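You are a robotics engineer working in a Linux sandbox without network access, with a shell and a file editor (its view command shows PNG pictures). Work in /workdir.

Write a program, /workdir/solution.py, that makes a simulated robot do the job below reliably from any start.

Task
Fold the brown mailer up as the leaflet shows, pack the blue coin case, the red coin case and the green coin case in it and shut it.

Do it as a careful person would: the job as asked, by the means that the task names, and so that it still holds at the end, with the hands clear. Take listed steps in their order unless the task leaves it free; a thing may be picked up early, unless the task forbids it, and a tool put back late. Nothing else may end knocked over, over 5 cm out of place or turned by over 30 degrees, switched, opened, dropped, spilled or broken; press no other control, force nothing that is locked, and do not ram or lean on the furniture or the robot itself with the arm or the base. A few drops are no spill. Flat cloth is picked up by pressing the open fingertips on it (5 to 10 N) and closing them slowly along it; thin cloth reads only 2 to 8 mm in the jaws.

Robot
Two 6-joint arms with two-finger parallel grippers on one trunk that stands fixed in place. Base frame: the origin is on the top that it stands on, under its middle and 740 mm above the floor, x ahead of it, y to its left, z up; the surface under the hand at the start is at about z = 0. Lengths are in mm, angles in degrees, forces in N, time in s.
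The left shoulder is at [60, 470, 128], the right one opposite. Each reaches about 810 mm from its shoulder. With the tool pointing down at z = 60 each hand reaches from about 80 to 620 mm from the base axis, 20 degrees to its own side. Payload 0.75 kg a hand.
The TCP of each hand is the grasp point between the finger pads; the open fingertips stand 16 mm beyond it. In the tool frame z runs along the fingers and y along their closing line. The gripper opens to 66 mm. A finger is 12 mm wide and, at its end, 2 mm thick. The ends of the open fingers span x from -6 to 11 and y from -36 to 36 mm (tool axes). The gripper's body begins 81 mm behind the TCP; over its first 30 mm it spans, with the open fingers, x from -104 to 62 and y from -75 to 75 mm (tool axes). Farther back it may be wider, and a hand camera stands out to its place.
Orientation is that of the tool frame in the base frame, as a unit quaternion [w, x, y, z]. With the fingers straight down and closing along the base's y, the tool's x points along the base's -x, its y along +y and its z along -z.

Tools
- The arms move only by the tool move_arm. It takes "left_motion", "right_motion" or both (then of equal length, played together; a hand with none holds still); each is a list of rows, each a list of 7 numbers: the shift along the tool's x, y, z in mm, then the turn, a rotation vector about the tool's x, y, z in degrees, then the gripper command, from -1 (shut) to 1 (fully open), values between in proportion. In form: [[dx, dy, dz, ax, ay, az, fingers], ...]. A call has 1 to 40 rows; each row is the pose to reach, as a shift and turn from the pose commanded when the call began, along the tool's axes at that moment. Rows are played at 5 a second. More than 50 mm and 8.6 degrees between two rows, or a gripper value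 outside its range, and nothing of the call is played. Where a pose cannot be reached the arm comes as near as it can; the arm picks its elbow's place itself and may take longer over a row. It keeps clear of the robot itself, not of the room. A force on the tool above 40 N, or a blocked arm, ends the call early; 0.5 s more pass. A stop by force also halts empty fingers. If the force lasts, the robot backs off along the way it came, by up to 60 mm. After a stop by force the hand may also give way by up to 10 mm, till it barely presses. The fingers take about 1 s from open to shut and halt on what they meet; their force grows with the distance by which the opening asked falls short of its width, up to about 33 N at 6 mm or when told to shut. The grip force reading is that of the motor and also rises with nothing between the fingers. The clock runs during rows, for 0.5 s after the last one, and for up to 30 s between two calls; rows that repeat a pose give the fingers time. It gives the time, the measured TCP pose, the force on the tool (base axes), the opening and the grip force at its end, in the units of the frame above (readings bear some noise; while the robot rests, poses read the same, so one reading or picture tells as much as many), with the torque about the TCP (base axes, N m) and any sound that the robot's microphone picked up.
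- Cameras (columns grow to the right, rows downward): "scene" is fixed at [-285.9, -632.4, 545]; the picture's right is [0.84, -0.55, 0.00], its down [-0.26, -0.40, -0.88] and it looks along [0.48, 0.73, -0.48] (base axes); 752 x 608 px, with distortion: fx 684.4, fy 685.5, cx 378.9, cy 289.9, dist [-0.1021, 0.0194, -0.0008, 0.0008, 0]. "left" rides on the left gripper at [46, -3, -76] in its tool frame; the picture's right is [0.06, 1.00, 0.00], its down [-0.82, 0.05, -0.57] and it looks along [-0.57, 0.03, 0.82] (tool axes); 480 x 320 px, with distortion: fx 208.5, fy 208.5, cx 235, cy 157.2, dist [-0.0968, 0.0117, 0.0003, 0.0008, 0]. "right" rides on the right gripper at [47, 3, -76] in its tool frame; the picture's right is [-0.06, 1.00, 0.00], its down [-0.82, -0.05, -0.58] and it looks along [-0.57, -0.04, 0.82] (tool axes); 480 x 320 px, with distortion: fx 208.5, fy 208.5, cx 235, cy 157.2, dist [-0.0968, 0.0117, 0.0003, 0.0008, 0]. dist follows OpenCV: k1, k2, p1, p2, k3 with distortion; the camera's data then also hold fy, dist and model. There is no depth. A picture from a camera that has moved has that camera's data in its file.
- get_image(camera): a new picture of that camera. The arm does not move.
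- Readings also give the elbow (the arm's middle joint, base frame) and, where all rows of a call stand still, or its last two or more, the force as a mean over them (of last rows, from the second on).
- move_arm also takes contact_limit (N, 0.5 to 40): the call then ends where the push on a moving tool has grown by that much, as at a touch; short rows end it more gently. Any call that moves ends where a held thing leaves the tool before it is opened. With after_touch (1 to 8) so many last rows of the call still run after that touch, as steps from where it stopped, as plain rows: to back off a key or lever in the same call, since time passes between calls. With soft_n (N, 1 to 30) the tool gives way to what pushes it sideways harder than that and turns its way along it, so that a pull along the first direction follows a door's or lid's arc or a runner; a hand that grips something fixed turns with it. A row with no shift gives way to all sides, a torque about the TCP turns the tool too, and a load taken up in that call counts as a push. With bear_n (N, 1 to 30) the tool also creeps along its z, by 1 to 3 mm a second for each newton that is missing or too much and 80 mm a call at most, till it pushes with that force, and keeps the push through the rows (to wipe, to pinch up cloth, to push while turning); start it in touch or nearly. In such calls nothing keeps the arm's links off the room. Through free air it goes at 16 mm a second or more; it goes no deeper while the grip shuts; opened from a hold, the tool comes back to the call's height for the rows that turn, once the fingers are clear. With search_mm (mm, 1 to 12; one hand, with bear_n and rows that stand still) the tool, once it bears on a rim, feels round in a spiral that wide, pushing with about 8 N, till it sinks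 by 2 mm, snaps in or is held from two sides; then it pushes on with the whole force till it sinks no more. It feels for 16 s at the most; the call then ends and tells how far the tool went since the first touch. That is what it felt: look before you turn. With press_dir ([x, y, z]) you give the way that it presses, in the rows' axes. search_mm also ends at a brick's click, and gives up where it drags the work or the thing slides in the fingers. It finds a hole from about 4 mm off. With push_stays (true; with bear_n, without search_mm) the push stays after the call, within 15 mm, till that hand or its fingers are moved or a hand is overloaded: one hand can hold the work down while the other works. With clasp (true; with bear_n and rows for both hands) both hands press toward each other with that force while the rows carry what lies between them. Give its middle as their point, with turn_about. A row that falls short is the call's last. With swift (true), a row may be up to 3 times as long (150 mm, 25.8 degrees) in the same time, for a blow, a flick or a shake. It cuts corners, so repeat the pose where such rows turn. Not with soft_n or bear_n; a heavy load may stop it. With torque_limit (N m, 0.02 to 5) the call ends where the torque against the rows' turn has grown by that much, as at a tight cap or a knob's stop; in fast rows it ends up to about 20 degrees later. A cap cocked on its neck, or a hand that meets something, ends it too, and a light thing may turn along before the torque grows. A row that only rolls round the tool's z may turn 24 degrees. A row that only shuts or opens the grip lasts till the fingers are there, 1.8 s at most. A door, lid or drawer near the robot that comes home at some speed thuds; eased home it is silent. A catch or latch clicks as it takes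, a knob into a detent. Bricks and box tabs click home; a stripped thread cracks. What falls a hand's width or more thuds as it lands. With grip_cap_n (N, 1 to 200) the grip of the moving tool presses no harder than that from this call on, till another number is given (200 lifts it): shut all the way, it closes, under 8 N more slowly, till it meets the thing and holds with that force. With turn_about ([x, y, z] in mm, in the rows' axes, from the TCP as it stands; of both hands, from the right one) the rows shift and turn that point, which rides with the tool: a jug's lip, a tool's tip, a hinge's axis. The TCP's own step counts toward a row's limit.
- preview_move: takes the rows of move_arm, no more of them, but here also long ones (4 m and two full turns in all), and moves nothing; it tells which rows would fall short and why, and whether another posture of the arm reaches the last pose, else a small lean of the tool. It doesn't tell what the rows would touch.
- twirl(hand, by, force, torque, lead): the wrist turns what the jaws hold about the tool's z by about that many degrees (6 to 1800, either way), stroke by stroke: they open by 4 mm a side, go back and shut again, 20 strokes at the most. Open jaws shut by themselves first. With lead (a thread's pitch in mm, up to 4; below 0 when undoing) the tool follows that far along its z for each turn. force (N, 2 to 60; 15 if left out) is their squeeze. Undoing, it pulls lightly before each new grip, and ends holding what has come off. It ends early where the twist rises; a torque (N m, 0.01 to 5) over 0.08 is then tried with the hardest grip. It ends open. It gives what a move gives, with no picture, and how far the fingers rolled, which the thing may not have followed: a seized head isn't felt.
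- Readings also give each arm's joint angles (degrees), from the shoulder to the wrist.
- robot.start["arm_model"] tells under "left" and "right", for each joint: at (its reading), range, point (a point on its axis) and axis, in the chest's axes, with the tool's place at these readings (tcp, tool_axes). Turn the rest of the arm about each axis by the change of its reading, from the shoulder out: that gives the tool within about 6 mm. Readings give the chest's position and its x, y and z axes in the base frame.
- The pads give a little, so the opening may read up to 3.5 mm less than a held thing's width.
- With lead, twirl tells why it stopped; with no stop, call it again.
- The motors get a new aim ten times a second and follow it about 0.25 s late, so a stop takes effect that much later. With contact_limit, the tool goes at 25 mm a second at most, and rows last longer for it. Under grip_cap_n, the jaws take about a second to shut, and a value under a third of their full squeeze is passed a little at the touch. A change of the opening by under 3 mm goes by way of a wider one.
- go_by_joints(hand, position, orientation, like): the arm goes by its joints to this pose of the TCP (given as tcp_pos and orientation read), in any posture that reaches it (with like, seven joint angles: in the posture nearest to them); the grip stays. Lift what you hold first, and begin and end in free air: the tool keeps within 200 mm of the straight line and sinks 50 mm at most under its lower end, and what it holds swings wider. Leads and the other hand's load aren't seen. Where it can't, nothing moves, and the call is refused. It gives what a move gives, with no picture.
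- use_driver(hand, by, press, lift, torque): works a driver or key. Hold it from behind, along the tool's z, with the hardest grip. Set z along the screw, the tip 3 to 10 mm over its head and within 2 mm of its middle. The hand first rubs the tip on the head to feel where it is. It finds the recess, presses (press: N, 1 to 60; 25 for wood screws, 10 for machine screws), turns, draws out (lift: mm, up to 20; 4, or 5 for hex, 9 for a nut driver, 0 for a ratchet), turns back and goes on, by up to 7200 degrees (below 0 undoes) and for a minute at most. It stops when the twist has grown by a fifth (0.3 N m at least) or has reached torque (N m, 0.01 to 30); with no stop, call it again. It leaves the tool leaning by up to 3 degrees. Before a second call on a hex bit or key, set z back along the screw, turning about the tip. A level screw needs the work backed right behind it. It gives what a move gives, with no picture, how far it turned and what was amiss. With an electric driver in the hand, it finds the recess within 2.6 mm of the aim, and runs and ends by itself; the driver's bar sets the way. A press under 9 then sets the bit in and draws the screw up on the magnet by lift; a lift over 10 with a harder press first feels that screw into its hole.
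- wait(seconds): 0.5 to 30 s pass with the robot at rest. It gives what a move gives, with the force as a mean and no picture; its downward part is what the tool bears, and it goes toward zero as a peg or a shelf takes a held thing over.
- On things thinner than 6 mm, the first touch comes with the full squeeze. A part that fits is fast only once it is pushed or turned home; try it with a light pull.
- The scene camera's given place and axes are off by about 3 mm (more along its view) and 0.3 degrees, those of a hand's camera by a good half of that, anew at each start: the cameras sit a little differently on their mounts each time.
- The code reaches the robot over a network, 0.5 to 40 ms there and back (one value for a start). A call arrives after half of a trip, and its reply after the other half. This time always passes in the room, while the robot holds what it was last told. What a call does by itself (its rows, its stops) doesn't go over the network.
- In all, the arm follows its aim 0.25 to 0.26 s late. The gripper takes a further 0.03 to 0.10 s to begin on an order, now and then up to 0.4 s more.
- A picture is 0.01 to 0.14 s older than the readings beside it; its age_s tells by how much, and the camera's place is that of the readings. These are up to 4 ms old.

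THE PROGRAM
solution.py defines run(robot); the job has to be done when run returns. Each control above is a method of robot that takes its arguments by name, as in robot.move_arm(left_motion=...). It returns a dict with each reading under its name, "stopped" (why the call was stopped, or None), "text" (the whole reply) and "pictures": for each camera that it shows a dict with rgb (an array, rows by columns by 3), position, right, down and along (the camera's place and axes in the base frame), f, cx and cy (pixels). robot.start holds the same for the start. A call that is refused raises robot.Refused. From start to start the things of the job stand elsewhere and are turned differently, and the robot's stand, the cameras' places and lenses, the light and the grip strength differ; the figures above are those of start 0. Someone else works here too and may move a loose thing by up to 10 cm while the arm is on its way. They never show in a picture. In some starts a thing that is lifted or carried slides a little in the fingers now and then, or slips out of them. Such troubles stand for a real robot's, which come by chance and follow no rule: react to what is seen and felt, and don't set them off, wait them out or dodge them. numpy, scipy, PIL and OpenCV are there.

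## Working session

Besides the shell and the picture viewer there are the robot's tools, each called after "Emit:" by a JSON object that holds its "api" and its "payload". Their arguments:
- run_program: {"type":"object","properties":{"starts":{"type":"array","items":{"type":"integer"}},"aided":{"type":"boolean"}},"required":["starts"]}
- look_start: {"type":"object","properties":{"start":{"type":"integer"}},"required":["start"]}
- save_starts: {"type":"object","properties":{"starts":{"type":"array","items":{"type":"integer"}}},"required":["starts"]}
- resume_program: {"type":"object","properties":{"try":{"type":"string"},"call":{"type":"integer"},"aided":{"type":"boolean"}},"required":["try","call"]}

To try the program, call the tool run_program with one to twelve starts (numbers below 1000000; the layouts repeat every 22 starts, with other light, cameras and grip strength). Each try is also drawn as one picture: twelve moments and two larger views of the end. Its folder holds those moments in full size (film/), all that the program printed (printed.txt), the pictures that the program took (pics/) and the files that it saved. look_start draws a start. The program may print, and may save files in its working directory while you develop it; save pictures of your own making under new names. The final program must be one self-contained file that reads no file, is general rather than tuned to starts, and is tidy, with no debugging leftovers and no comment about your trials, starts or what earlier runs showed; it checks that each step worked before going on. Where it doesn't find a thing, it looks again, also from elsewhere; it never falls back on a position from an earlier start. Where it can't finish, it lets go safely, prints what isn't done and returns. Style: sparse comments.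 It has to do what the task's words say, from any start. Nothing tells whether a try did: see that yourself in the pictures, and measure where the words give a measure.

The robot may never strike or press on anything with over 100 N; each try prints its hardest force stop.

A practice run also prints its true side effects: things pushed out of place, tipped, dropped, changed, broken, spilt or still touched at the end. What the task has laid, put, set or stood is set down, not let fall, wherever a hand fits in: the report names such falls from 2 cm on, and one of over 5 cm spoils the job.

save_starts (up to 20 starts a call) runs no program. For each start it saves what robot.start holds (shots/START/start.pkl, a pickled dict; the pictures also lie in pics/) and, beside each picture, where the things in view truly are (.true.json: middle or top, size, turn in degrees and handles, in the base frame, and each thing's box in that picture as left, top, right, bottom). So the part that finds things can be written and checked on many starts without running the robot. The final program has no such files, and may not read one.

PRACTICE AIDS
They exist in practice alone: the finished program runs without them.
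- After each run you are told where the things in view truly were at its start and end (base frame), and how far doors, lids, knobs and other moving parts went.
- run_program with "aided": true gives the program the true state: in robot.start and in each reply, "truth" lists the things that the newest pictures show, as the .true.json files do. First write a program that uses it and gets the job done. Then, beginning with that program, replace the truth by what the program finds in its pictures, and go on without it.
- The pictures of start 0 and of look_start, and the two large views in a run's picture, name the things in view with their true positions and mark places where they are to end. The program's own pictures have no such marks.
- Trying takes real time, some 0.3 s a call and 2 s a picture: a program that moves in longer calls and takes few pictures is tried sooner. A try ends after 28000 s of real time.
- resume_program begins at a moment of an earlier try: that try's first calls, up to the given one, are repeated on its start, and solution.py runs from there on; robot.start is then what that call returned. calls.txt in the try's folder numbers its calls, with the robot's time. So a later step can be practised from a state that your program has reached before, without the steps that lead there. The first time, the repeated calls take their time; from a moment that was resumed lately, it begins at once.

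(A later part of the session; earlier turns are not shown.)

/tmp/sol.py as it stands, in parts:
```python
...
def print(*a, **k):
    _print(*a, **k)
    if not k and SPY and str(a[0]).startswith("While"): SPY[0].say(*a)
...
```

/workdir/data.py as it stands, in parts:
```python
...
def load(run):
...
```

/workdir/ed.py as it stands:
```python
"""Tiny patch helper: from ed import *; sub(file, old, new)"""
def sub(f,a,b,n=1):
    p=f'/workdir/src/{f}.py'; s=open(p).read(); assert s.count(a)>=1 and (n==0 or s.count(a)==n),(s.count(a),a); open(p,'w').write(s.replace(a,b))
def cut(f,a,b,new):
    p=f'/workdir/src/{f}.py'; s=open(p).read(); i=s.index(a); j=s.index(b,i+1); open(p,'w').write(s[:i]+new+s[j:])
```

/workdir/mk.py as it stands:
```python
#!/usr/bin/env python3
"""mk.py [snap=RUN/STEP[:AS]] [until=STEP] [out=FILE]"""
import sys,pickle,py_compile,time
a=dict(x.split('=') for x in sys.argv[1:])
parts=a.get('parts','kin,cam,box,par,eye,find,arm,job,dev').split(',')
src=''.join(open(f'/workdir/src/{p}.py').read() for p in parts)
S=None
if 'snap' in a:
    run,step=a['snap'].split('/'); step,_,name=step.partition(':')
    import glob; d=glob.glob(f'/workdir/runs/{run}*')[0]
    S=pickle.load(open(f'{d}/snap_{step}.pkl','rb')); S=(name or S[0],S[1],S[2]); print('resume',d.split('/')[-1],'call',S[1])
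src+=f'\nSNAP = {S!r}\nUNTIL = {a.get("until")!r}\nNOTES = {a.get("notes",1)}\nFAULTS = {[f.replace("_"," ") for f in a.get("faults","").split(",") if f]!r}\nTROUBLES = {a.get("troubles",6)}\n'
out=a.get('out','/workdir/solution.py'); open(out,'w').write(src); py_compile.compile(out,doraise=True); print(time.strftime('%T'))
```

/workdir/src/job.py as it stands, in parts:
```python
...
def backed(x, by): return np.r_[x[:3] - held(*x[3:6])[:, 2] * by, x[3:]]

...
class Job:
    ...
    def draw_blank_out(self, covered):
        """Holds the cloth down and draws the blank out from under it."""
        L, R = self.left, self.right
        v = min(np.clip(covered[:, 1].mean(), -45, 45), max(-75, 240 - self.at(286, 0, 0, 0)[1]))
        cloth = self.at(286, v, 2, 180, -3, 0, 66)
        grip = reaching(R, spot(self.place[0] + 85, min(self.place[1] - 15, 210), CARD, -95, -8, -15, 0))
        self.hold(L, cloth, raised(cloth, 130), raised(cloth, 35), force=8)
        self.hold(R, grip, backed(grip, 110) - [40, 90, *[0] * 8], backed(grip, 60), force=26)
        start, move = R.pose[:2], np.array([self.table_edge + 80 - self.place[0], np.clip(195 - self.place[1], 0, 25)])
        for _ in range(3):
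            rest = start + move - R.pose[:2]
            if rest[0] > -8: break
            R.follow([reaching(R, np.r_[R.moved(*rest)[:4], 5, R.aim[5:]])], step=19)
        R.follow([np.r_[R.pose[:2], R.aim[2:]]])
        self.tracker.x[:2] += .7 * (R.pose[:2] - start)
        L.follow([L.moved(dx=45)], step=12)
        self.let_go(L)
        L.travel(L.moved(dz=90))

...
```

Emit:
{"api": "run_program", "payload": {"starts": [49,47,38,5,7,71], "aided": true}}

```text
start 49: the program ran to its end; ended at 117 s after 82 calls; force stops 0; side effects: none; picture: runs/062_start49/film.png
truly, at the start (base frame, mm): brown mailer middle [126.0, 250.0, 2.0], turned -86.0 degrees; blue coin case middle [68.0, -147.0, 12.0], turned -85.0 degrees; brown mailer inside top [130.0, 250.0, 3.0], turned -86.0 degrees; red coin case middle [153.0, -144.0, 12.0], turned -93.0 degrees; green coin case middle [238.0, -141.0, 12.0], turned -82.0 degrees; brown mailer right back ear middle [217.0, 142.0, 2.0], turned to -0.0 degrees (shut 90.0, open 0.0); brown mailer right lid wing middle [301.0, 159.0, 2.0], turned to -0.0 degrees (shut 90.0, open 0.0); brown mailer right inner wall middle [139.0, 64.0, 2.0], turned to -0.0 degrees (shut 90.0, open 0.0); brown mailer right wall top middle [137.0, 95.0, 2.0], turned to -0.0 degrees (shut 90.0, open 0.0); brown mailer tuck flap middle [372.0, 268.0, 3.0], turned to 0.1 degrees (shut 90.0, open 0.0); brown mailer right outer wall middle [135.0, 128.0, 2.0], turned to 0.0 degrees (shut 90.0, open 0.0); full nickel tube middle [415.0, 462.0, 42.0], turned 90.0 degrees; grey goods tray middle [153.0, -144.0, 6.0], turned -88.0 degrees; brown mailer lid middle [293.0, 262.0, 2.0], turned to 0.3 degrees (shut 90.0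, open 0.0); brown mailer left lid wing middle [286.0, 365.0, 2.0], turned to -0.0 degrees (shut 90.0, open 0.0); red cloth middle [432.0, 180.0, 10.0], its own corners [[387.0, 373.0, 1.0], [374.0, -13.0, 1.0], [503.0, -13.0, 1.0], [478.0, 375.0, 2.0]], 41% lying open
truly, at the end (base frame, mm): brown mailer middle [31.0, 202.0, 2.0], turned -93.0 degrees; blue coin case middle [68.0, -147.0, 12.0], turned -85.0 degrees; brown mailer inside top [35.0, 202.0, 3.0], turned -93.0 degrees; red coin case middle [153.0, -144.0, 12.0], turned -93.0 degrees; green coin case middle [238.0, -141.0, 12.0], turned -82.0 degrees; brown mailer front wall middle [-27.0, 205.0, 30.0], turned to 84.8 degrees (shut 90.0, open 0.0); brown mailer right front ear middle [-37.0, 91.0, 29.0], turned to -10.1 degrees (shut 90.0, open 0.0); brown mailer right lid wing middle [194.0, 90.0, 2.0], turned to 0.1 degrees (shut 90.0, open 0.0); brown mailer left front ear middle [-25.0, 319.0, 29.0], turned to -10.1 degrees (shut 90.0, open 0.0); brown mailer right back ear middle [108.0, 83.0, 2.0], turned to 0.5 degrees (shut 90.0, open 0.0); brown mailer right outer wall middle [25.0, 79.0, 2.0], turned to 0.2 degrees (shut 90.0, open 0.0); brown mailer left outer wall middle [38.0, 324.0, 2.0], turned to 0.1 degrees (shut 90.0, open 0.0); brown mailer back wall middle [116.0, 197.0, 2.0], turned to 0.0 degrees (shut 90.0, open 0.0); brown mailer right wall top middle [23.0, 47.0, 2.0], turned to -0.0 degrees (shut 90.0, open 0.0); grey goods tray middle [153.0, -144.0, 6.0], turned -88.0 degrees; brown mailer left wall top middle [40.0, 356.0, 2.0], turned to -0.0 degrees (shut 90.0, open 0.0)
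truly, parts that move: brown mailer right back ear turns from 90 (shut) to 0 (open) degrees: -0 at the start, -0 to 0.5 on the way, 0.5 at the end; brown mailer right lid wing turns from 90 (shut) to 0 (open) degrees: -0 at the start, -0 to 0.1 on the way, 0.1 at the end; brown mailer right inner wall turns from 90 (shut) to 0 (open) degrees: -0 at the start, -0.1 to -0 on the way, -0.1 at the end; brown mailer right wall top turns from 90 (shut) to 0 (open) degrees: -0 at the start, -0.1 to -0 on the way, -0 at the end; brown mailer tuck flap turns from 90 (shut) to 0 (open) degrees: 0.1 at the start, -2.7 to 1.3 on the way, 1.3 at the end; brown mailer right outer wall turns from 90 (shut) to 0 (open) degrees: 0 at the start, 0 to 0.5 on the way, 0.2 at the end; brown mailer lid turns from 90 (shut) to 0 (open) degrees: 0.3 at the start, -0.1 to 0.7 on the way, -0.1 at the end; brown mailer left lid wing turns from 90 (shut) to 0 (open) degrees: -0 at the start, -0 to -0 on the way, -0 at the end

start 47: the program ran to its end; ended at 91 s after 68 calls; force stops 0; side effects: none; picture: runs/062_start47/film.png
truly, at the start (base frame, mm): brown mailer middle [123.0, 155.0, 2.0], turned -79.0 degrees; blue coin case middle [20.0, -146.0, 12.0], turned -98.0 degrees; red coin case middle [104.0, -162.0, 12.0], turned -106.0 degrees; green coin case middle [187.0, -178.0, 12.0], turned -95.0 degrees; brown mailer right lid wing middle [308.0, 87.0, 2.0], turned to -0.0 degrees (shut 90.0, open 0.0); red cloth middle [430.0, 131.0, 10.0], its own corners [[372.0, 320.0, 1.0], [375.0, -61.0, 1.0], [502.0, -63.0, 1.0], [478.0, 325.0, 2.0]], 42% lying open; brown mailer lid middle [287.0, 188.0, 2.0], turned to 0.6 degrees (shut 90.0, open 0.0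); brown mailer tuck flap middle [364.0, 204.0, 3.0], turned to 0.2 degrees (shut 90.0, open 0.0); brown tray middle [460.0, -230.0, 15.0], turned -90.0 degrees; brown mailer right back ear middle [227.0, 59.0, 2.0], turned to 0.0 degrees (shut 90.0, open 0.0); brown mailer back wall middle [206.0, 172.0, 2.0], turned to -0.0 degrees (shut 90.0, open 0.0); brown mailer left lid wing middle [267.0, 289.0, 2.0], turned to -0.0 degrees (shut 90.0, open 0.0); brown mailer right outer wall middle [147.0, 35.0, 2.0], turned to 0.2 degrees (shut 90.0, open 0.0); brown mailer right wall top middle [153.0, 3.0, 2.0], turned to -0.0 degrees (shut 90.0, open 0.0); brown mailer left back ear middle [181.0, 283.0, 2.0], turned to 0.0 degrees (shut 90.0, open 0.0); brown mailer right inner wall middle [160.0, -28.0, 2.0], turned to -0.0 degrees (shut 90.0, open 0.0)
truly, at the end (base frame, mm): brown mailer middle [22.0, 214.0, 2.0], turned -80.0 degrees; blue coin case middle [20.0, -146.0, 12.0], turned -98.0 degrees; brown mailer inside top [26.0, 214.0, 3.0], turned -80.0 degrees; red coin case middle [104.0, -162.0, 12.0], turned -106.0 degrees; green coin case middle [187.0, -178.0, 12.0], turned -95.0 degrees; brown mailer front wall middle [-36.0, 204.0, 30.0], turned to 81.7 degrees (shut 90.0, open 0.0); brown mailer right front ear middle [-17.0, 91.0, 29.0], turned to -0.5 degrees (shut 90.0, open 0.0); brown mailer left front ear middle [-56.0, 317.0, 29.0], turned to -0.5 degrees (shut 90.0, open 0.0); brown mailer right lid wing middle [205.0, 140.0, 2.0], turned to 0.2 degrees (shut 90.0, open 0.0); brown mailer right outer wall middle [43.0, 93.0, 2.0], turned to 0.1 degrees (shut 90.0, open 0.0); brown mailer right back ear middle [123.0, 115.0, 2.0], turned to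 0.5 degrees (shut 90.0, open 0.0); brown mailer left outer wall middle [2.0, 335.0, 2.0], turned to 0.1 degrees (shut 90.0, open 0.0); brown mailer right wall top middle [48.0, 61.0, 2.0], turned to -0.0 degrees (shut 90.0, open 0.0); brown mailer back wall middle [106.0, 228.0, 2.0], turned to 0.0 degrees (shut 90.0, open 0.0); brown mailer right inner wall middle [53.0, 30.0, 2.0], turned to -0.0 degrees (shut 90.0, open 0.0); brown mailer left wall top middle [-3.0, 366.0, 2.0], turned to -0.1 degrees (shut 90.0, open 0.0)
truly, parts that move: brown mailer right lid wing turns from 90 (shut) to 0 (open) degrees: -0 at the start, -0 to 0.2 on the way, 0.2 at the end; brown mailer lid turns from 90 (shut) to 0 (open) degrees: 0.6 at the start, -0.1 to 0.7 on the way, -0 at the end; brown mailer tuck flap turns from 90 (shut) to 0 (open) degrees: 0.2 at the start, -1.1 to 0.5 on the way, 0.4 at the end; brown mailer right back ear turns from 90 (shut) to 0 (open) degrees: 0 at the start, 0 to 0.5 on the way, 0.5 at the end; brown mailer back wall turns from 90 (shut) to 0 (open) degrees: -0 at the start, -0 to 3.5 on the way, 0 at the end; brown mailer left lid wing turns from 90 (shut) to 0 (open) degrees: -0 at the start, -0 to 0.8 on the way, 0.8 at the end; brown mailer right outer wall turns from 90 (shut) to 0 (open) degrees: 0.2 at the start, 0 to 0.4 on the way, 0.1 at the end; brown mailer right wall top turns from 90 (shut) to 0 (open) degrees: -0 at the start, -0.1 to -0 on the way, -0 at the end

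start 38: the program ran to its end; ended at 138 s after 103 calls; force stops 1, the hardest at 40 N; side effects: none; picture: runs/062_start38/film.png
truly, at the start (base frame, mm): brown mailer middle [129.0, 183.0, 2.0], turned -99.0 degrees; blue coin case middle [196.0, -314.0, 12.0], turned 24.0 degrees; red coin case middle [166.0, -235.0, 12.0], turned 16.0 degrees; green coin case middle [135.0, -155.0, 12.0], turned 27.0 degrees; brown mailer right lid wing middle [280.0, 55.0, 2.0], turned to -0.0 degrees (shut 90.0, open 0.0); brown mailer tuck flap middle [373.0, 146.0, 3.0], turned to 0.1 degrees (shut 90.0, open 0.0); red cloth middle [431.0, 130.0, 10.0], its own corners [[387.0, 323.0, 1.0], [374.0, -62.0, 1.0], [503.0, -63.0, 1.0], [478.0, 325.0, 2.0]], 41% lying open; brown mailer lid middle [295.0, 158.0, 2.0], turned to 0.4 degrees (shut 90.0, open 0.0); brown mailer right back ear middle [194.0, 57.0, 2.0], turned to -0.0 degrees (shut 90.0, open 0.0); brown mailer back wall middle [213.0, 170.0, 2.0], turned to 0.2 degrees (shut 90.0, open 0.0); brown mailer left lid wing middle [311.0, 260.0, 2.0], turned to -0.0 degrees (shut 90.0, open 0.0); leaflet middle [619.0, 125.0, 133.0], turned -93.0 degrees; brown mailer right outer wall middle [111.0, 62.0, 2.0], turned to 0.0 degrees (shut 90.0, open 0.0); grey goods tray middle [166.0, -235.0, 6.0], turned 21.0 degrees; brown mailer right wall top middle [106.0, 30.0, 2.0], turned to -0.0 degrees (shut 90.0, open 0.0); brown mailer right inner wall middle [101.0, -2.0, 2.0], turned to -0.0 degrees (shut 90.0, open 0.0)
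truly, at the end (base frame, mm): brown mailer middle [21.0, 200.0, 2.0], turned -101.0 degrees; blue coin case middle [196.0, -314.0, 12.0], turned 24.0 degrees; brown mailer inside top [25.0, 199.0, 3.0], turned -101.0 degrees; red coin case middle [166.0, -235.0, 12.0], turned 16.0 degrees; green coin case middle [135.0, -155.0, 12.0], turned 27.0 degrees; brown mailer front wall middle [-37.0, 211.0, 30.0], turned to 84.0 degrees (shut 90.0, open 0.0); brown mailer right lid wing middle [166.0, 66.0, 2.0], turned to 0.0 degrees (shut 90.0, open 0.0); brown mailer right front ear middle [-62.0, 100.0, 29.0], turned to -7.7 degrees (shut 90.0, open 0.0); brown mailer left front ear middle [-18.0, 324.0, 29.0], turned to -7.7 degrees (shut 90.0, open 0.0); brown mailer right outer wall middle [-3.0, 80.0, 2.0], turned to 0.1 degrees (shut 90.0, open 0.0); brown mailer right back ear middle [80.0, 72.0, 2.0], turned to 1.1 degrees (shut 90.0, open 0.0); brown mailer tuck flap middle [263.0, 152.0, 2.0], turned to 0.0 degrees (shut 90.0, open 0.0); brown mailer left outer wall middle [44.0, 320.0, 2.0], turned to 0.1 degrees (shut 90.0, open 0.0); brown mailer back wall middle [104.0, 184.0, 2.0], turned to 0.0 degrees (shut 90.0, open 0.0); brown mailer lid middle [185.0, 168.0, 2.0], turned to 0.0 degrees (shut 90.0, open 0.0); brown mailer right wall top middle [-9.0, 48.0, 2.0], turned to -0.1 degrees (shut 90.0, open 0.0)
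truly, parts that move: brown mailer right lid wing turns from 90 (shut) to 0 (open) degrees: -0 at the start, -0 to -0 on the way, 0 at the end; brown mailer tuck flap turns from 90 (shut) to 0 (open) degrees: 0.1 at the start, -1.5 to 0.1 on the way, 0 at the end; brown mailer lid turns from 90 (shut) to 0 (open) degrees: 0.4 at the start, -0 to 0.9 on the way, 0 at the end; brown mailer right back ear turns from 90 (shut) to 0 (open) degrees: -0 at the start, -0 to 1.2 on the way, 1.1 at the end; brown mailer back wall turns from 90 (shut) to 0 (open) degrees: 0.2 at the start, 0 to 2 on the way, 0 at the end; brown mailer left lid wing turns from 90 (shut) to 0 (open) degrees: -0 at the start, -0 to -0 on the way, 0 at the end; brown mailer right outer wall turns from 90 (shut) to 0 (open) degrees: 0 at the start, 0 to 0.9 on the way, 0.1 at the end; brown mailer right wall top turns from 90 (shut) to 0 (open) degrees: -0 at the start, -0.2 to -0 on the way, -0.1 at the end
Letting go: stopped in row 2 (right hand): the force on the tool passed its limit at 40 N (the readings are from after the stop); the commanded pose is now the measured one.

start 5: the program ran to its end; ended at 132 s after 96 calls; force stops 0; side effects: none; picture: runs/062_start5/film.png
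truly, at the start (base frame, mm): brown mailer middle [126.0, 250.0, 2.0], turned -86.0 degrees; blue coin case middle [68.0, -147.0, 12.0], turned -85.0 degrees; red coin case middle [153.0, -144.0, 12.0], turned -93.0 degrees; green coin case middle [238.0, -141.0, 12.0], turned -82.0 degrees; brown mailer tuck flap middle [372.0, 268.0, 3.0], turned to 0.1 degrees (shut 90.0, open 0.0); full nickel tube middle [415.0, 463.0, 42.0], turned 90.0 degrees; brown mailer right lid wing middle [301.0, 159.0, 2.0], turned to -0.0 degrees (shut 90.0, open 0.0); brown mailer left lid wing middle [286.0, 365.0, 2.0], turned to -0.0 degrees (shut 90.0, open 0.0); brown mailer lid middle [293.0, 262.0, 2.0], turned to 0.3 degrees (shut 90.0, open 0.0); brown tray middle [460.0, -180.0, 15.0], turned -90.0 degrees; red cloth middle [432.0, 180.0, 10.0], its own corners [[387.0, 373.0, 1.0], [374.0, -12.0, 1.0], [503.0, -13.0, 1.0], [478.0, 375.0, 2.0]], 41% lying open; white push cap middle [350.0, 463.0, 7.0], turned 90.0 degrees; brown mailer right back ear middle [217.0, 142.0, 2.0], turned to -0.0 degrees (shut 90.0, open 0.0); full nickel tube middle [415.0, 525.0, 42.0], turned 90.0 degrees; brown mailer right inner wall middle [139.0, 64.0, 2.0], turned to -0.0 degrees (shut 90.0, open 0.0); grey goods tray middle [153.0, -144.0, 6.0], turned -88.0 degrees
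truly, at the end (base frame, mm): brown mailer middle [30.0, 207.0, 2.0], turned -100.0 degrees; blue coin case middle [68.0, -147.0, 12.0], turned -85.0 degrees; brown mailer inside top [34.0, 207.0, 3.0], turned -100.0 degrees; red coin case middle [153.0, -144.0, 12.0], turned -93.0 degrees; green coin case middle [238.0, -141.0, 12.0], turned -82.0 degrees; brown mailer front wall middle [-27.0, 217.0, 30.0], turned to 83.5 degrees (shut 90.0, open 0.0); brown mailer right lid wing middle [178.0, 76.0, 2.0], turned to 0.1 degrees (shut 90.0, open 0.0); brown mailer right front ear middle [-50.0, 105.0, 29.0], turned to -6.6 degrees (shut 90.0, open 0.0); brown mailer left front ear middle [-10.0, 330.0, 29.0], turned to -6.6 degrees (shut 90.0, open 0.0); brown mailer right outer wall middle [9.0, 87.0, 2.0], turned to 0.1 degrees (shut 90.0, open 0.0); brown mailer right back ear middle [92.0, 80.0, 2.0], turned to 0.3 degrees (shut 90.0, open 0.0); brown mailer left outer wall middle [52.0, 328.0, 2.0], turned to 0.1 degrees (shut 90.0, open 0.0); brown mailer back wall middle [114.0, 192.0, 2.0], turned to 0.0 degrees (shut 90.0, open 0.0); brown mailer tuck flap middle [273.0, 164.0, 2.0], turned to 1.2 degrees (shut 90.0, open 0.0); brown mailer right wall top middle [3.0, 55.0, 2.0], turned to -0.0 degrees (shut 90.0, open 0.0); brown mailer lid middle [195.0, 178.0, 2.0], turned to -0.0 degrees (shut 90.0, open 0.0)
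truly, parts that move: brown mailer tuck flap turns from 90 (shut) to 0 (open) degrees: 0.1 at the start, -1 to 1.4 on the way, 1.2 at the end; brown mailer right lid wing turns from 90 (shut) to 0 (open) degrees: -0 at the start, -0 to 0.1 on the way, 0.1 at the end; brown mailer left lid wing turns from 90 (shut) to 0 (open) degrees: -0 at the start, -0 to -0 on the way, 0 at the end; brown mailer lid turns from 90 (shut) to 0 (open) degrees: 0.3 at the start, -0 to 0.9 on the way, -0 at the end; brown mailer right back ear turns from 90 (shut) to 0 (open) degrees: -0 at the start, -0 to 0.4 on the way, 0.3 at the end; brown mailer right inner wall turns from 90 (shut) to 0 (open) degrees: -0 at the start, -0 to -0 on the way, -0 at the end; brown mailer right wall top turns from 90 (shut) to 0 (open) degrees: -0 at the start, -0 to -0 on the way, -0 at the end; brown mailer right outer wall turns from 90 (shut) to 0 (open) degrees: 0 at the start, 0 to 0.2 on the way, 0.1 at the end

start 7: the program ran to its end; ended at 112 s after 90 calls; force stops 0; side effects: none; picture: runs/062_start7/film.png
truly, at the start (base frame, mm): brown mailer middle [127.0, 150.0, 2.0], turned -85.0 degrees; blue coin case middle [214.0, -195.0, 12.0], turned 118.0 degrees; brown mailer inside top [131.0, 151.0, 3.0], turned -85.0 degrees; red coin case middle [137.0, -232.0, 12.0], turned 110.0 degrees; green coin case middle [60.0, -268.0, 12.0], turned 121.0 degrees; brown mailer right lid wing middle [305.0, 63.0, 2.0], turned to -0.0 degrees (shut 90.0, open 0.0); brown mailer right back ear middle [221.0, 44.0, 2.0], turned to -0.0 degrees (shut 90.0, open 0.0); brown tray middle [460.0, -230.0, 15.0], turned -90.0 degrees; brown mailer right wall top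 middle [142.0, -4.0, 2.0], turned to -0.0 degrees (shut 90.0, open 0.0); brown mailer right outer wall middle [139.0, 28.0, 2.0], turned to 0.0 degrees (shut 90.0, open 0.0); brown mailer right inner wall middle [145.0, -35.0, 2.0], turned to -0.0 degrees (shut 90.0, open 0.0); brown mailer lid middle [294.0, 166.0, 2.0], turned to 0.4 degrees (shut 90.0, open 0.0); brown mailer back wall middle [212.0, 158.0, 2.0], turned to 0.2 degrees (shut 90.0, open 0.0); red cloth middle [432.0, 130.0, 10.0], its own corners [[385.0, 322.0, 1.0], [374.0, -63.0, 1.0], [503.0, -63.0, 1.0], [478.0, 325.0, 2.0]], 41% lying open; brown mailer tuck flap middle [373.0, 173.0, 3.0], turned to 0.1 degrees (shut 90.0, open 0.0); grey goods tray middle [137.0, -232.0, 6.0], turned 115.0 degrees
truly, at the end (base frame, mm): brown mailer middle [24.0, 211.0, 2.0], turned -92.0 degrees; blue coin case middle [214.0, -195.0, 12.0], turned 118.0 degrees; brown mailer inside top [28.0, 210.0, 3.0], turned -92.0 degrees; red coin case middle [137.0, -232.0, 12.0], turned 110.0 degrees; green coin case middle [60.0, -268.0, 12.0], turned 121.0 degrees; brown mailer front wall middle [-34.0, 212.0, 30.0], turned to 85.1 degrees (shut 90.0, open 0.0); brown mailer right front ear middle [-42.0, 99.0, 29.0], turned to -11.3 degrees (shut 90.0, open 0.0); brown mailer right lid wing middle [189.0, 102.0, 2.0], turned to 0.3 degrees (shut 90.0, open 0.0); brown mailer left front ear middle [-36.0, 326.0, 29.0], turned to -11.3 degrees (shut 90.0, open 0.0); brown mailer right outer wall middle [20.0, 88.0, 2.0], turned to 0.1 degrees (shut 90.0, open 0.0); brown mailer right back ear middle [103.0, 94.0, 2.0], turned to 0.6 degrees (shut 90.0, open 0.0); brown mailer left outer wall middle [27.0,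 333.0, 2.0], turned to 0.1 degrees (shut 90.0, open 0.0); brown mailer back wall middle [108.0, 208.0, 2.0], turned to 0.0 degrees (shut 90.0, open 0.0); brown mailer right wall top middle [19.0, 56.0, 2.0], turned to -0.0 degrees (shut 90.0, open 0.0); brown mailer left wall top middle [28.0, 365.0, 2.0], turned to -0.1 degrees (shut 90.0, open 0.0); brown mailer right inner wall middle [18.0, 24.0, 2.0], turned to 0.0 degrees (shut 90.0, open 0.0)
truly, parts that move: brown mailer right lid wing turns from 90 (shut) to 0 (open) degrees: -0 at the start, -0 to 0.3 on the way, 0.3 at the end; brown mailer right back ear turns from 90 (shut) to 0 (open) degrees: -0 at the start, -0 to 0.6 on the way, 0.6 at the end; brown mailer right wall top turns from 90 (shut) to 0 (open) degrees: -0 at the start, -0 to -0 on the way, -0 at the end; brown mailer right outer wall turns from 90 (shut) to 0 (open) degrees: 0 at the start, 0 to 0.2 on the way, 0.1 at the end; brown mailer right inner wall turns from 90 (shut) to 0 (open) degrees: -0 at the start, -0 to -0 on the way, 0 at the end; brown mailer lid turns from 90 (shut) to 0 (open) degrees: 0.4 at the start, -0.1 to 0.7 on the way, -0 at the end; brown mailer back wall turns from 90 (shut) to 0 (open) degrees: 0.2 at the start, 0 to 1.6 on the way, 0 at the end; brown mailer tuck flap turns from 90 (shut) to 0 (open) degrees: 0.1 at the start, 0.1 to 0.3 on the way, 0.3 at the end

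start 71: the program ran to its end; ended at 109 s after 85 calls; force stops 0; side effects: none; picture: runs/062_start71/film.png
truly, at the start (base frame, mm): brown mailer middle [126.0, 250.0, 2.0], turned -86.0 degrees; blue coin case middle [68.0, -147.0, 12.0], turned -85.0 degrees; brown mailer inside top [130.0, 250.0, 3.0], turned -86.0 degrees; red coin case middle [153.0, -144.0, 12.0], turned -93.0 degrees; green coin case middle [238.0, -141.0, 12.0], turned -82.0 degrees; brown mailer tuck flap middle [372.0, 268.0, 3.0], turned to 0.1 degrees (shut 90.0, open 0.0); full nickel tube middle [415.0, 462.0, 42.0], turned 90.0 degrees; brown mailer left lid wing middle [286.0, 365.0, 2.0], turned to -0.0 degrees (shut 90.0, open 0.0); brown mailer lid middle [293.0, 262.0, 2.0], turned to 0.3 degrees (shut 90.0, open 0.0); brown mailer right inner wall middle [139.0, 64.0, 2.0], turned to -0.0 degrees (shut 90.0, open 0.0); brown mailer right back ear middle [217.0, 142.0, 2.0], turned to -0.0 degrees (shut 90.0, open 0.0); brown mailer right lid wing middle [301.0, 159.0, 2.0], turned to -0.0 degrees (shut 90.0, open 0.0); white push cap middle [350.0, 462.0, 7.0], turned 90.0 degrees; brown mailer right wall top middle [137.0, 95.0, 2.0], turned to -0.0 degrees (shut 90.0, open 0.0); grey goods tray middle [153.0, -144.0, 6.0], turned -88.0 degrees; red cloth middle [432.0, 180.0, 10.0], its own corners [[387.0, 373.0, 1.0], [374.0, -13.0, 1.0], [503.0, -13.0, 1.0], [478.0, 375.0, 2.0]], 41% lying open
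truly, at the end (base frame, mm): brown mailer middle [24.0, 199.0, 2.0], turned -95.0 degrees; blue coin case middle [68.0, -147.0, 12.0], turned -85.0 degrees; brown mailer inside top [28.0, 199.0, 3.0], turned -95.0 degrees; red coin case middle [153.0, -144.0, 12.0], turned -93.0 degrees; green coin case middle [238.0, -141.0, 12.0], turned -82.0 degrees; brown mailer front wall middle [-35.0, 204.0, 30.0], turned to 82.8 degrees (shut 90.0, open 0.0); brown mailer right lid wing middle [184.0, 83.0, 2.0], turned to 0.1 degrees (shut 90.0, open 0.0); brown mailer right front ear middle [-44.0, 90.0, 29.0], turned to -2.2 degrees (shut 90.0, open 0.0); brown mailer left front ear middle [-26.0, 318.0, 29.0], turned to -2.2 degrees (shut 90.0, open 0.0); brown mailer right outer wall middle [15.0, 77.0, 2.0], turned to 0.1 degrees (shut 90.0, open 0.0); brown mailer right back ear middle [98.0, 78.0, 2.0], turned to 0.5 degrees (shut 90.0, open 0.0); brown mailer left outer wall middle [34.0, 321.0, 2.0], turned to 0.0 degrees (shut 90.0, open 0.0); brown mailer back wall middle [109.0, 192.0, 2.0], turned to 0.0 degrees (shut 90.0, open 0.0); brown mailer right wall top middle [12.0, 45.0, 2.0], turned to -0.0 degrees (shut 90.0, open 0.0); grey goods tray middle [153.0, -144.0, 6.0], turned -88.0 degrees; brown mailer tuck flap middle [270.0, 179.0, 2.0], turned to 0.0 degrees (shut 90.0, open 0.0)
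truly, parts that move: brown mailer tuck flap turns from 90 (shut) to 0 (open) degrees: 0.1 at the start, 0 to 0.6 on the way, 0 at the end; brown mailer left lid wing turns from 90 (shut) to 0 (open) degrees: -0 at the start, -0 to -0 on the way, 0 at the end; brown mailer lid turns from 90 (shut) to 0 (open) degrees: 0.3 at the start, 0 to 0.7 on the way, -0 at the end; brown mailer right inner wall turns from 90 (shut) to 0 (open) degrees: -0 at the start, -0 to -0 on the way, -0 at the end; brown mailer right back ear turns from 90 (shut) to 0 (open) degrees: -0 at the start, -0 to 0.5 on the way, 0.5 at the end; brown mailer right lid wing turns from 90 (shut) to 0 (open) degrees: -0 at the start, -0 to 0.1 on the way, 0.1 at the end; brown mailer right wall top turns from 90 (shut) to 0 (open) degrees: -0 at the start, -0 to -0 on the way, -0 at the end; brown mailer back wall turns from 90 (shut) to 0 (open) degrees: 0.2 at the start, 0 to 2.1 on the way, 0 at the end
```

```bash
cd /workdir && for s in 49 47 38 5 7 71; do echo "=== $s"; sed -n '/== freeing/,/front_wall \[/p' runs/062_start$s/notes.txt | grep -v "touch" | cut -c1-230; done; cat > t15.py <<'E'
import pickle,glob,numpy as np,sys
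for d in sorted(glob.glob('runs/'+sys.argv[1]+'*')):
    log=pickle.load(open(d+'/log.pkl','rb')); out=[]
    for i,(n,kw,r) in enumerate(log):
        for t in r.get('truth') or []:
            if t['name']=='red cloth':
                c=tuple(t['centre'][:2])
                if not out or np.hypot(*np.subtract(c,out[-1][1]))>6: out.append((i,c))
    print(d[5:],*[f'{i}:{c[0]:.0f},{c[1]:.0f}' for i,c in out])
E
python3 t15.py 062
```

```text
=== 49
== freeing_it_of_the_cloth 12 21.4 32
[14] free_of_cloth [125 249 4] d[-0.5 -1.2 0.2] q=184/0.65 
[34] unhook_cloth<free_of_cloth [74 261 -3] d[-0.3 -0.9 0.1] | r miss[4 -4.6 -0.5] F[1 14 9] g0.0 q=57/0.67  9 10 -4 -5 1
      clinging 118 [[263.0, 46.0], [263.0, 48.0], [263.0, 44.0]]
[39] pinched [74 261 -3] d[0.7 0.1 -0.9] | l miss[-2.9 1.1 -3.3] F[-1 -2 13] g7.0 | r miss[3.7 -5.1 0 ] F[2 -2 10] g0.0
[41] pulled [74 261 -3] d[-2.3 0.1 0.1] | l miss[7.4 2.5 3.9] F[-7 3 1] g2.4 | r miss[4.6 -5 0.1] F[0 -2 10] g0.0
[45] unhook_cloth<free_of_cloth [75 260 -3] d[-0.5 -0.8 0.5] | r miss[4.5 -5.2 0.1] F[1 -0 11] g0.0 q=57/0.69  10 6 6 -4 -6
      clinging 0 []
[49]   cloth 2 [364.  20.   3.]
== front_wall 49 73.3 211
[51] lay_out<front_wall [75 258 -3] d[-0.7 -2.9 0.2] q=167/0.65 
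=== 47
== freeing_it_of_the_cloth 12 20.5 31
[14] free_of_cloth [121 158 11] d[-2.2 3.4 0.3] q=168/0.65 
[33] unhook_cloth<free_of_cloth [23 181 13] d[-0.3 4.9 -0.5] q=47/0.69  8 6 -6 2 -3
      clinging 0 []
[37]   cloth 5 [358.  20.   3.]
== front_wall 37 50.0 125
[39] lay_out<front_wall [24 179 13] d[1.3 3.7 -0.4] q=169/0.68 
=== 38
== freeing_it_of_the_cloth 12 21.1 32
[14] free_of_cloth [133 184 -9] d[3.8 1.4 -0 ] q=204/0.67 
   # 24 stopped in row 2 (right hand): the force on the tool passed its limit at 40 N (the readings are from after the stop); the commanded pose is now the measured one
TROUBLE Stuck('stopped in row 2 (right hand): the force on the tool passed its limit at 40 N (the readings are from after the stop); the commanded pose is now the measured one') free_of_cloth:924 draw_blank_out:942 follow:666 play
[27] trouble [133 184 -9] d[39.8 3.4 -2 ] | l miss[-1.4 0.5 -2.4] F[1 -0 4] g65.7 | r miss[0 0 0] F[-3 7 4] g13.4
[37] find_box [103 183 -7] d[3.5 2.3 -0.3] | r miss[-1.7 -1.7 8.6] F[1 1 2] g64.3 q=189/0.67  34 -3 -2 -8 -9
[40] free_of_cloth [103 183 -7] d[4 2 -0.4] | r miss[-1.8 -2.1 8 ] F[-0 0 1] g64.3 q=203/0.63 
[57] unhook_cloth<free_of_cloth [47 193 -11] d[5.3 1.2 -0.2] q=50/0.61  7 5 -4 2 -2
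      clinging 0 []
[61]   cloth 447 [325. 281.   3.]
[71]   cloth 99 [358. 197.   3.]
== front_wall 71 96.1 267
[73] lay_out<front_wall [48 195 -11] d[5.5 3.1 -0.4] q=165/0.66 
=== 5
== freeing_it_of_the_cloth 12 21.4 33
[14] free_of_cloth [125 247 5] d[-1.1 -3.2 0.8] q=184/0.62 
[32] unhook_cloth<free_of_cloth [50 259 -8] d[0.4 -5.6 0.6] q=52/0.63  8 6 -2 -5 -7
      clinging 100 [[261.0, 52.0], [263.0, 46.0], [263.0, 48.0]]
[41] pinched [50 259 -8] d[0.4 -4.6 0.6] | l miss[-0.3 0.9 -0.2] F[-0 -0 14] g7.1 | r miss[4.1 -4.1 -0 ] F[0 1 10] g0.0
[43] pulled [50 259 -8] d[-2.6 -5.6 1.6] | l miss[7.6 4.2 2.8] F[-7 3 1] g2.3 | r miss[4.9 -4.1 0.1] F[0 1 11] g0.0
[47] unhook_cloth<free_of_cloth [52 260 -10] d[-0.5 -5.5 0.4] | r miss[5 -4 0.1] F[1 2 11] g0.0 q=51/0.60  8 5 -3 -4 -6
      clinging 22 [[271.0, 70.0], [273.0, 66.0], [269.0, 74.0]]
[55] pinched [52 260 -10] d[-0.5 -5.5 0.4] | l miss[1 5.1 -0.4] F[3 2 16] g4.0 | r miss[5 -4.1 -0 ] F[1 1 11] g0.0
[57] pulled [52 260 -10] d[-0.5 -5.5 0.4] | l miss[7 4 2.7] F[-7 2 -0] g3.8 | r miss[5 -4.1 -0 ] F[0 0 11] g0.0
[61] unhook_cloth<free_of_cloth [53 259 -10] d[-0.4 -5.6 0.3] | r miss[5 -4.1 -0 ] F[1 3 11] g0.0 q=51/0.58  6 5 -5 -4 4
      clinging 0 []
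[65]   cloth 0 
== front_wall 65 90.4 253
[67] lay_out<front_wall [52 260 -10] d[-0.7 -5 0.3] q=168/0.63 
=== 7
== freeing_it_of_the_cloth 12 20.9 33
[14] free_of_cloth [125 147 6] d[-2 -2.6 0.8] q=182/0.66 
[39] unhook_cloth<free_of_cloth [22 183 -0] d[-1.9 -3.6 0.5] q=44/0.70  8 -3 3 -3 4
      clinging 0 []
[43]   cloth 160 [340. 275.   3.]
[55]   cloth 0 
== front_wall 55 68.3 186
[57] lay_out<front_wall [21 184 -1] d[-3.7 -2.5 -0.1] q=166/0.66 
=== 71
== freeing_it_of_the_cloth 12 21.2 33
[14] free_of_cloth [125 249 4] d[-0.8 -0.6 0.2] q=184/0.65 
[36] unhook_cloth<free_of_cloth [38 260 -5] d[-0.3 -1.1 0.4] q=49/0.68  8 5 -6 4 -3
      clinging 0 []
[40]   cloth 8 [346. 332.   3.]
[52]   cloth 0 
== front_wall 52 66.4 168
[54] lay_out<front_wall [38 258 -5] d[0.4 -1.7 0.4] q=163/0.65 
062_start38 0:431,130 31:425,131 51:417,130 53:427,130
062_start47 0:430,131 26:423,134 29:446,132
062_start49 0:432,180 26:425,179 30:447,177 40:448,183
062_start5 0:432,180 25:424,179 28:445,178 56:451,181
062_start7 0:432,130 32:424,130 35:449,127
062_start71 0:432,180 29:425,179 32:452,178
```

```bash
cd /workdir && python3 - <<'E'
from ed import *
sub('job',"backed(grip, 60), force=26)","backed(grip, 60), force=23)")
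E
./mk.py notes=1 snap=061_start63/right_wing until=tuck
```

```text
resume 061_start63 call 273
06:33:56
```

Emit:
{"api": "resume_program", "payload": {"try": "061_start63", "call": 273, "aided": true}}

```text
start 63: the program ran to its end; ended at 487 s after 48 calls; force stops 0; side effects: sale mailer left side is still touched; sale mailer left inner is still touched; picture: runs/063_start63/film.png
truly, at the start (base frame, mm): brown mailer middle [86.0, 197.0, 2.0], turned -86.0 degrees; blue coin case middle [205.0, -269.0, 12.0], turned 69.0 degrees; red coin case middle [127.0, -235.0, 12.0], turned 61.0 degrees; green coin case middle [50.0, -200.0, 12.0], turned 72.0 degrees; red cloth middle [432.0, 130.0, 10.0], its own corners [[387.0, 323.0, 1.0], [374.0, -63.0, 1.0], [503.0, -63.0, 1.0], [478.0, 325.0, 2.0]], 41% lying open; brown mailer right lid wing middle [261.0, 106.0, 2.0], turned to 0.0 degrees (shut 90.0, open 0.0); brown mailer tuck flap middle [332.0, 214.0, 2.0], turned to -0.0 degrees (shut 90.0, open 0.0); brown mailer lid middle [253.0, 208.0, 2.0], turned to -0.0 degrees (shut 90.0, open 0.0); brown mailer right back ear middle [177.0, 89.0, 2.0], turned to 0.0 degrees (shut 90.0, open 0.0); brown mailer back wall middle [170.0, 203.0, 2.0], turned to -0.0 degrees (shut 90.0, open 0.0); leaflet middle [615.0, 163.0, 133.0], turned -92.0 degrees; brown mailer left lid wing middle [247.0, 311.0, 2.0], turned to 0.0 degrees (shut 90.0, open 0.0); brown tray middle [460.0, -230.0, 15.0], turned -90.0 degrees; brown mailer right outer wall middle [94.0, 75.0, 2.0], turned to -0.0 degrees (shut 90.0, open 0.0); brown mailer right wall top middle [96.0, 42.0, 2.0], turned to 0.0 degrees (shut 90.0, open 0.0); brown mailer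 right inner wall middle [99.0, 11.0, 2.0], turned to 0.0 degrees (shut 90.0, open 0.0)
truly, at the end (base frame, mm): brown mailer middle [211.0, 145.0, 2.0], turned -91.0 degrees; blue coin case middle [213.0, 177.0, 11.0], turned 178.0 degrees; brown mailer inside top [215.0, 145.0, 3.0], turned -91.0 degrees; red coin case middle [212.0, 118.0, 11.0], turned 178.0 degrees; green coin case middle [212.0, 147.0, 27.0], turned 90.0 degrees; brown mailer left front ear middle [181.0, 236.0, 30.0], turned to 89.6 degrees (shut 90.0, open 0.0); brown mailer left wall top middle [213.0, 235.0, 60.0], turned to 80.4 degrees (shut 90.0, open 0.0); brown mailer left inner wall middle [213.0, 232.0, 32.0], turned to 100.0 degrees (shut 90.0, open 0.0); brown mailer left outer wall middle [214.0, 238.0, 31.0], turned to 90.0 degrees (shut 90.0, open 0.0); brown mailer left lid wing middle [239.0, 223.0, 111.0], turned to 99.4 degrees (shut 90.0, open 0.0); brown mailer front wall middle [154.0, 146.0, 30.0], turned to 87.6 degrees (shut 90.0, open 0.0); brown mailer right lid wing middle [235.0, 66.0, 111.0], turned to 99.6 degrees (shut 90.0, open 0.0); brown mailer back wall middle [266.0, 143.0, 31.0], turned to 90.9 degrees (shut 90.0, open 0.0); brown mailer tuck flap middle [247.0, 144.0, 191.0], turned to 0.9 degrees (shut 90.0, open 0.0); brown mailer lid middle [258.0, 144.0, 113.0], turned to 7.1 degrees (shut 90.0, open 0.0); brown mailer right wall top middle [209.0, 55.0, 60.0], turned to 82.8 degrees (shut 90.0, open 0.0)
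truly, parts that move: brown mailer right lid wing turns from 90 (shut) to 0 (open) degrees: 0 at the start, 0 to 172 on the way, 99.6 at the end; brown mailer tuck flap turns from 90 (shut) to 0 (open) degrees: -0 at the start, -0 to 3.1 on the way, 0.9 at the end; brown mailer lid turns from 90 (shut) to 0 (open) degrees: -0 at the start, -0 to 28.7 on the way, 7.1 at the end; brown mailer right back ear turns from 90 (shut) to 0 (open) degrees: 0 at the start, -23.1 to 151.2 on the way, 89.5 at the end; brown mailer back wall turns from 90 (shut) to 0 (open) degrees: -0 at the start, -0 to 146.1 on the way, 90.9 at the end; brown mailer left lid wing turns from 90 (shut) to 0 (open) degrees: 0 at the start, 0 to 171.9 on the way, 99.4 at the end; brown mailer right outer wall turns from 90 (shut) to 0 (open) degrees: -0 at the start, -0.6 to 90.6 on the way, 89.6 at the end; brown mailer right wall top turns from 90 (shut) to 0 (open) degrees: 0 at the start, 0 to 88.8 on the way, 82.8 at the end
Letting go: the crease is not folded far enough.
```

```bash
cd /workdir && cut -c1-260 runs/063_start63/notes.txt | sed 's/\(Rbe\|Linner\|Lbe\|Rfe\|Lfe\|Router\|Louter\|Ltop\|Lwing\)=[0-9!-]* //g'; cat > t16.py <<'E'
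import pickle,glob,numpy as np,sys
np.set_printoptions(precision=1,suppress=True,linewidth=200)
for d in sorted(glob.glob('runs/'+sys.argv[1])):
    log=pickle.load(open(d+'/log.pkl','rb')); st={}; print(d)
    for i,(n,kw,r) in enumerate(log):
        for t in r.get('truth') or []:
            if 'now' in t: st[t['name'][13:]]=t['now']
            if t['name']=='brown mailer': st['box']=(*t['centre'][:2],t['yaw'])
        if n=='wait' and kw['seconds']==4:
            for k in i-2,i-1:
                pass
        if i+2<len(log) and any(log[j][0]=='wait' and log[j][1]['seconds']==4 for j in range(i,min(i+4,len(log)))) and n=='move_arm':
            h='left' if 'left_motion' in kw else 'right'
            print('  ',i,h,len(kw[h+'_motion']),'wing',st.get(h+' lid wing'),'lid',st.get('lid'),'back',st.get('back wall'),'top',st.get(h+' wall top'),st['box'],np.array(r[h+'_ft_force']))
E
python3 t16.py 063_start63; python3 t16.py '061_start[56]*' | grep -v " [68] wing\| 3 wing"
```

```text
== right_wing 273 410.8 0
[275] take_side<hold_left_wall<right_wing [212 151 4] d[-7.1 4.1 -0.3] blue[1 32 11 -1 0] front=88 Rinner=103!98 Rtop=77!83 green[ 1 2 27 -88 0] red[ 2 -26 11 0 0] q=100/0.64 
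[279] take_side<hold_left_wall<right_wing [212 151 4] d[-7.1 3.9 -0.1] Rinner=103!97 Rtop=77!83 q=53/0.69 
[284] wing<right_wing [212 151 4] d[-6.5 4.4 -0.2] back=87 lid=5 Rwing=3 q=75/0.69 
[286] wing 90 [212 151 4] d[-0.5 5.4 3.8] lid=29 Rwing=13 Rtop=82 red[-1 -26 11 0 0] | l miss[0.5 1.6 -0.2] F[-5 0 15] g8.7 | r miss[12.3 -5.8 2.6] F[ 1 -12 3] g59.0
[291] check<wing<right_wing [205 149 -1] d[-6 4.5 -0.1] back=91!88 lid=11!6 Rwing=11!37 Rtop=82!78 q=174/0.49  4 7 7
TROUBLE Stuck('the crease is not folded far enough') right_wing:1461 wing:1442 check:836
[294] trouble [205 149 -1] d[-6 4.5 -0.1] | l miss[0.6 1.3 -0.4] F[-0 -0 11] g9.0
[304] find_box [194 149 -1] d[-17.8 4.3 -0.4] lid=11!7 Rinner=97!100 Rwing=11!-4 red[ 2 -26 11 0 0] q=177/0.59  17 17 0 -7 -4 19 18 2 19 3 22 13 5 4 4
[307] take_side<hold_left_wall<right_wing [197 148 -1] d[-15.1 3.3 -0.1] lid=11!7 Rwing=11!-4 Rtop=82!79 q=120/0.52 
[311] take_side<hold_left_wall<right_wing [202 148 -1] d[-10.1 3.5 0.2] lid=11!8 Rwing=11!-4 q=62/0.65 
[314] wing<right_wing [204 147 -0] d[-7.7 2.7 0.5] Rwing=11!-4 Rtop=82!77 q=88/0.57 
[316] wing 90 [204 147 -0] d[-5.7 2.7 1.5] Rwing=91 | l miss[1.1 2.4 -0.1] F[-0 -0 6] g8.2 | r miss[2.3 -1.7 0.1] F[-2 -8 2] g60.2
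[321] check<wing<right_wing [204 149 -2] d[-6.8 4.3 -1 ] lid=7 Rinner=96!99 Rwing=100!96 Rtop=83!77 q=180/0.67  32 28 28
== tuck 321 487.4 153
runs/063_start63
   12 right 11 wing 12.5 lid 28.6 back 86.7 top 81.9 (213.0, 146.0, -90.0) [  2.  -11.5   3. ]
   14 right 6 wing 14.1 lid 16.4 back 86.7 top 81.7 (214.0, 146.0, -89.0) [ -4.6 -11.8   2.9]
   42 right 11 wing 90.9 lid 10.7 back 91.3 top 82.8 (210.0, 144.0, -92.0) [-2.3 -8.2  2.3]
   44 right 6 wing 172.0 lid 6.8 back 91.3 top 82.8 (211.0, 145.0, -92.0) [ -2.6 -12.7   2. ]
runs/061_start50
runs/061_start55
   279 left 12 wing 98.1 lid 12.5 back 84.4 top 81.4 (222.0, 153.0, -85.0) [ 5.3  2.5 -0.4]
   296 right 12 wing 95.5 lid 12.3 back 87.3 top 78.6 (221.0, 152.0, -87.0) [-2.7 -9.2  1.9]
runs/061_start56
   305 left 12 wing 91.3 lid 11.6 back 86.7 top 81.8 (219.0, 148.0, -86.0) [ 7.3  1.2 -2. ]
   322 right 12 wing 91.0 lid 12.0 back 88.9 top 81.0 (218.0, 148.0, -88.0) [-3.9 -9.4  2.3]
runs/061_start57
   272 left 12 wing 99.8 lid 12.9 back 87.0 top 82.6 (216.0, 150.0, -84.0) [ 4.3  2.8 -0.9]
   289 right 12 wing 97.7 lid 12.2 back 88.9 top 80.3 (214.0, 149.0, -88.0) [-2.8 -8.2  2.1]
runs/061_start58
   245 left 12 wing 95.6 lid 11.5 back 85.8 top 82.3 (225.0, 152.0, -85.0) [ 5.1  3.1 -1.1]
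   262 right 12 wing 87.5 lid 5.8 back 89.4 top 81.0 (224.0, 152.0, -88.0) [-3.4 -8.2  2.1]
runs/061_start59
   284 left 12 wing 96.6 lid 12.7 back 85.8 top 82.9 (225.0, 156.0, -85.0) [ 6.9  2.1 -1.2]
   301 right 12 wing 93.7 lid 15.3 back 88.4 top 82.9 (224.0, 155.0, -89.0) [ -2.1 -10.3   2.4]
runs/061_start61
   321 left 12 wing 96.8 lid 12.9 back 86.3 top 81.4 (221.0, 152.0, -85.0) [ 7.2  1.2 -1.1]
   338 right 12 wing 93.8 lid 11.3 back 88.9 top 81.3 (221.0, 151.0, -88.0) [-3.6 -8.3  2.5]
runs/061_start62
   283 left 12 wing 93.1 lid 11.7 back 86.3 top 81.1 (221.0, 151.0, -86.0) [ 6.1  1.8 -1.5]
   300 right 12 wing 88.4 lid 10.0 back 88.6 top 78.7 (220.0, 150.0, -89.0) [-3.8 -8.1  3.2]
runs/061_start63
   268 left 12 wing 96.1 lid 12.2 back 85.1 top 80.3 (217.0, 147.0, -85.0) [ 7.9  1.5 -3.4]
   285 right 12 wing 15.8 lid 24.6 back 86.7 top 84.6 (211.0, 146.0, -91.0) [  1.6 -12.    4.2]
```

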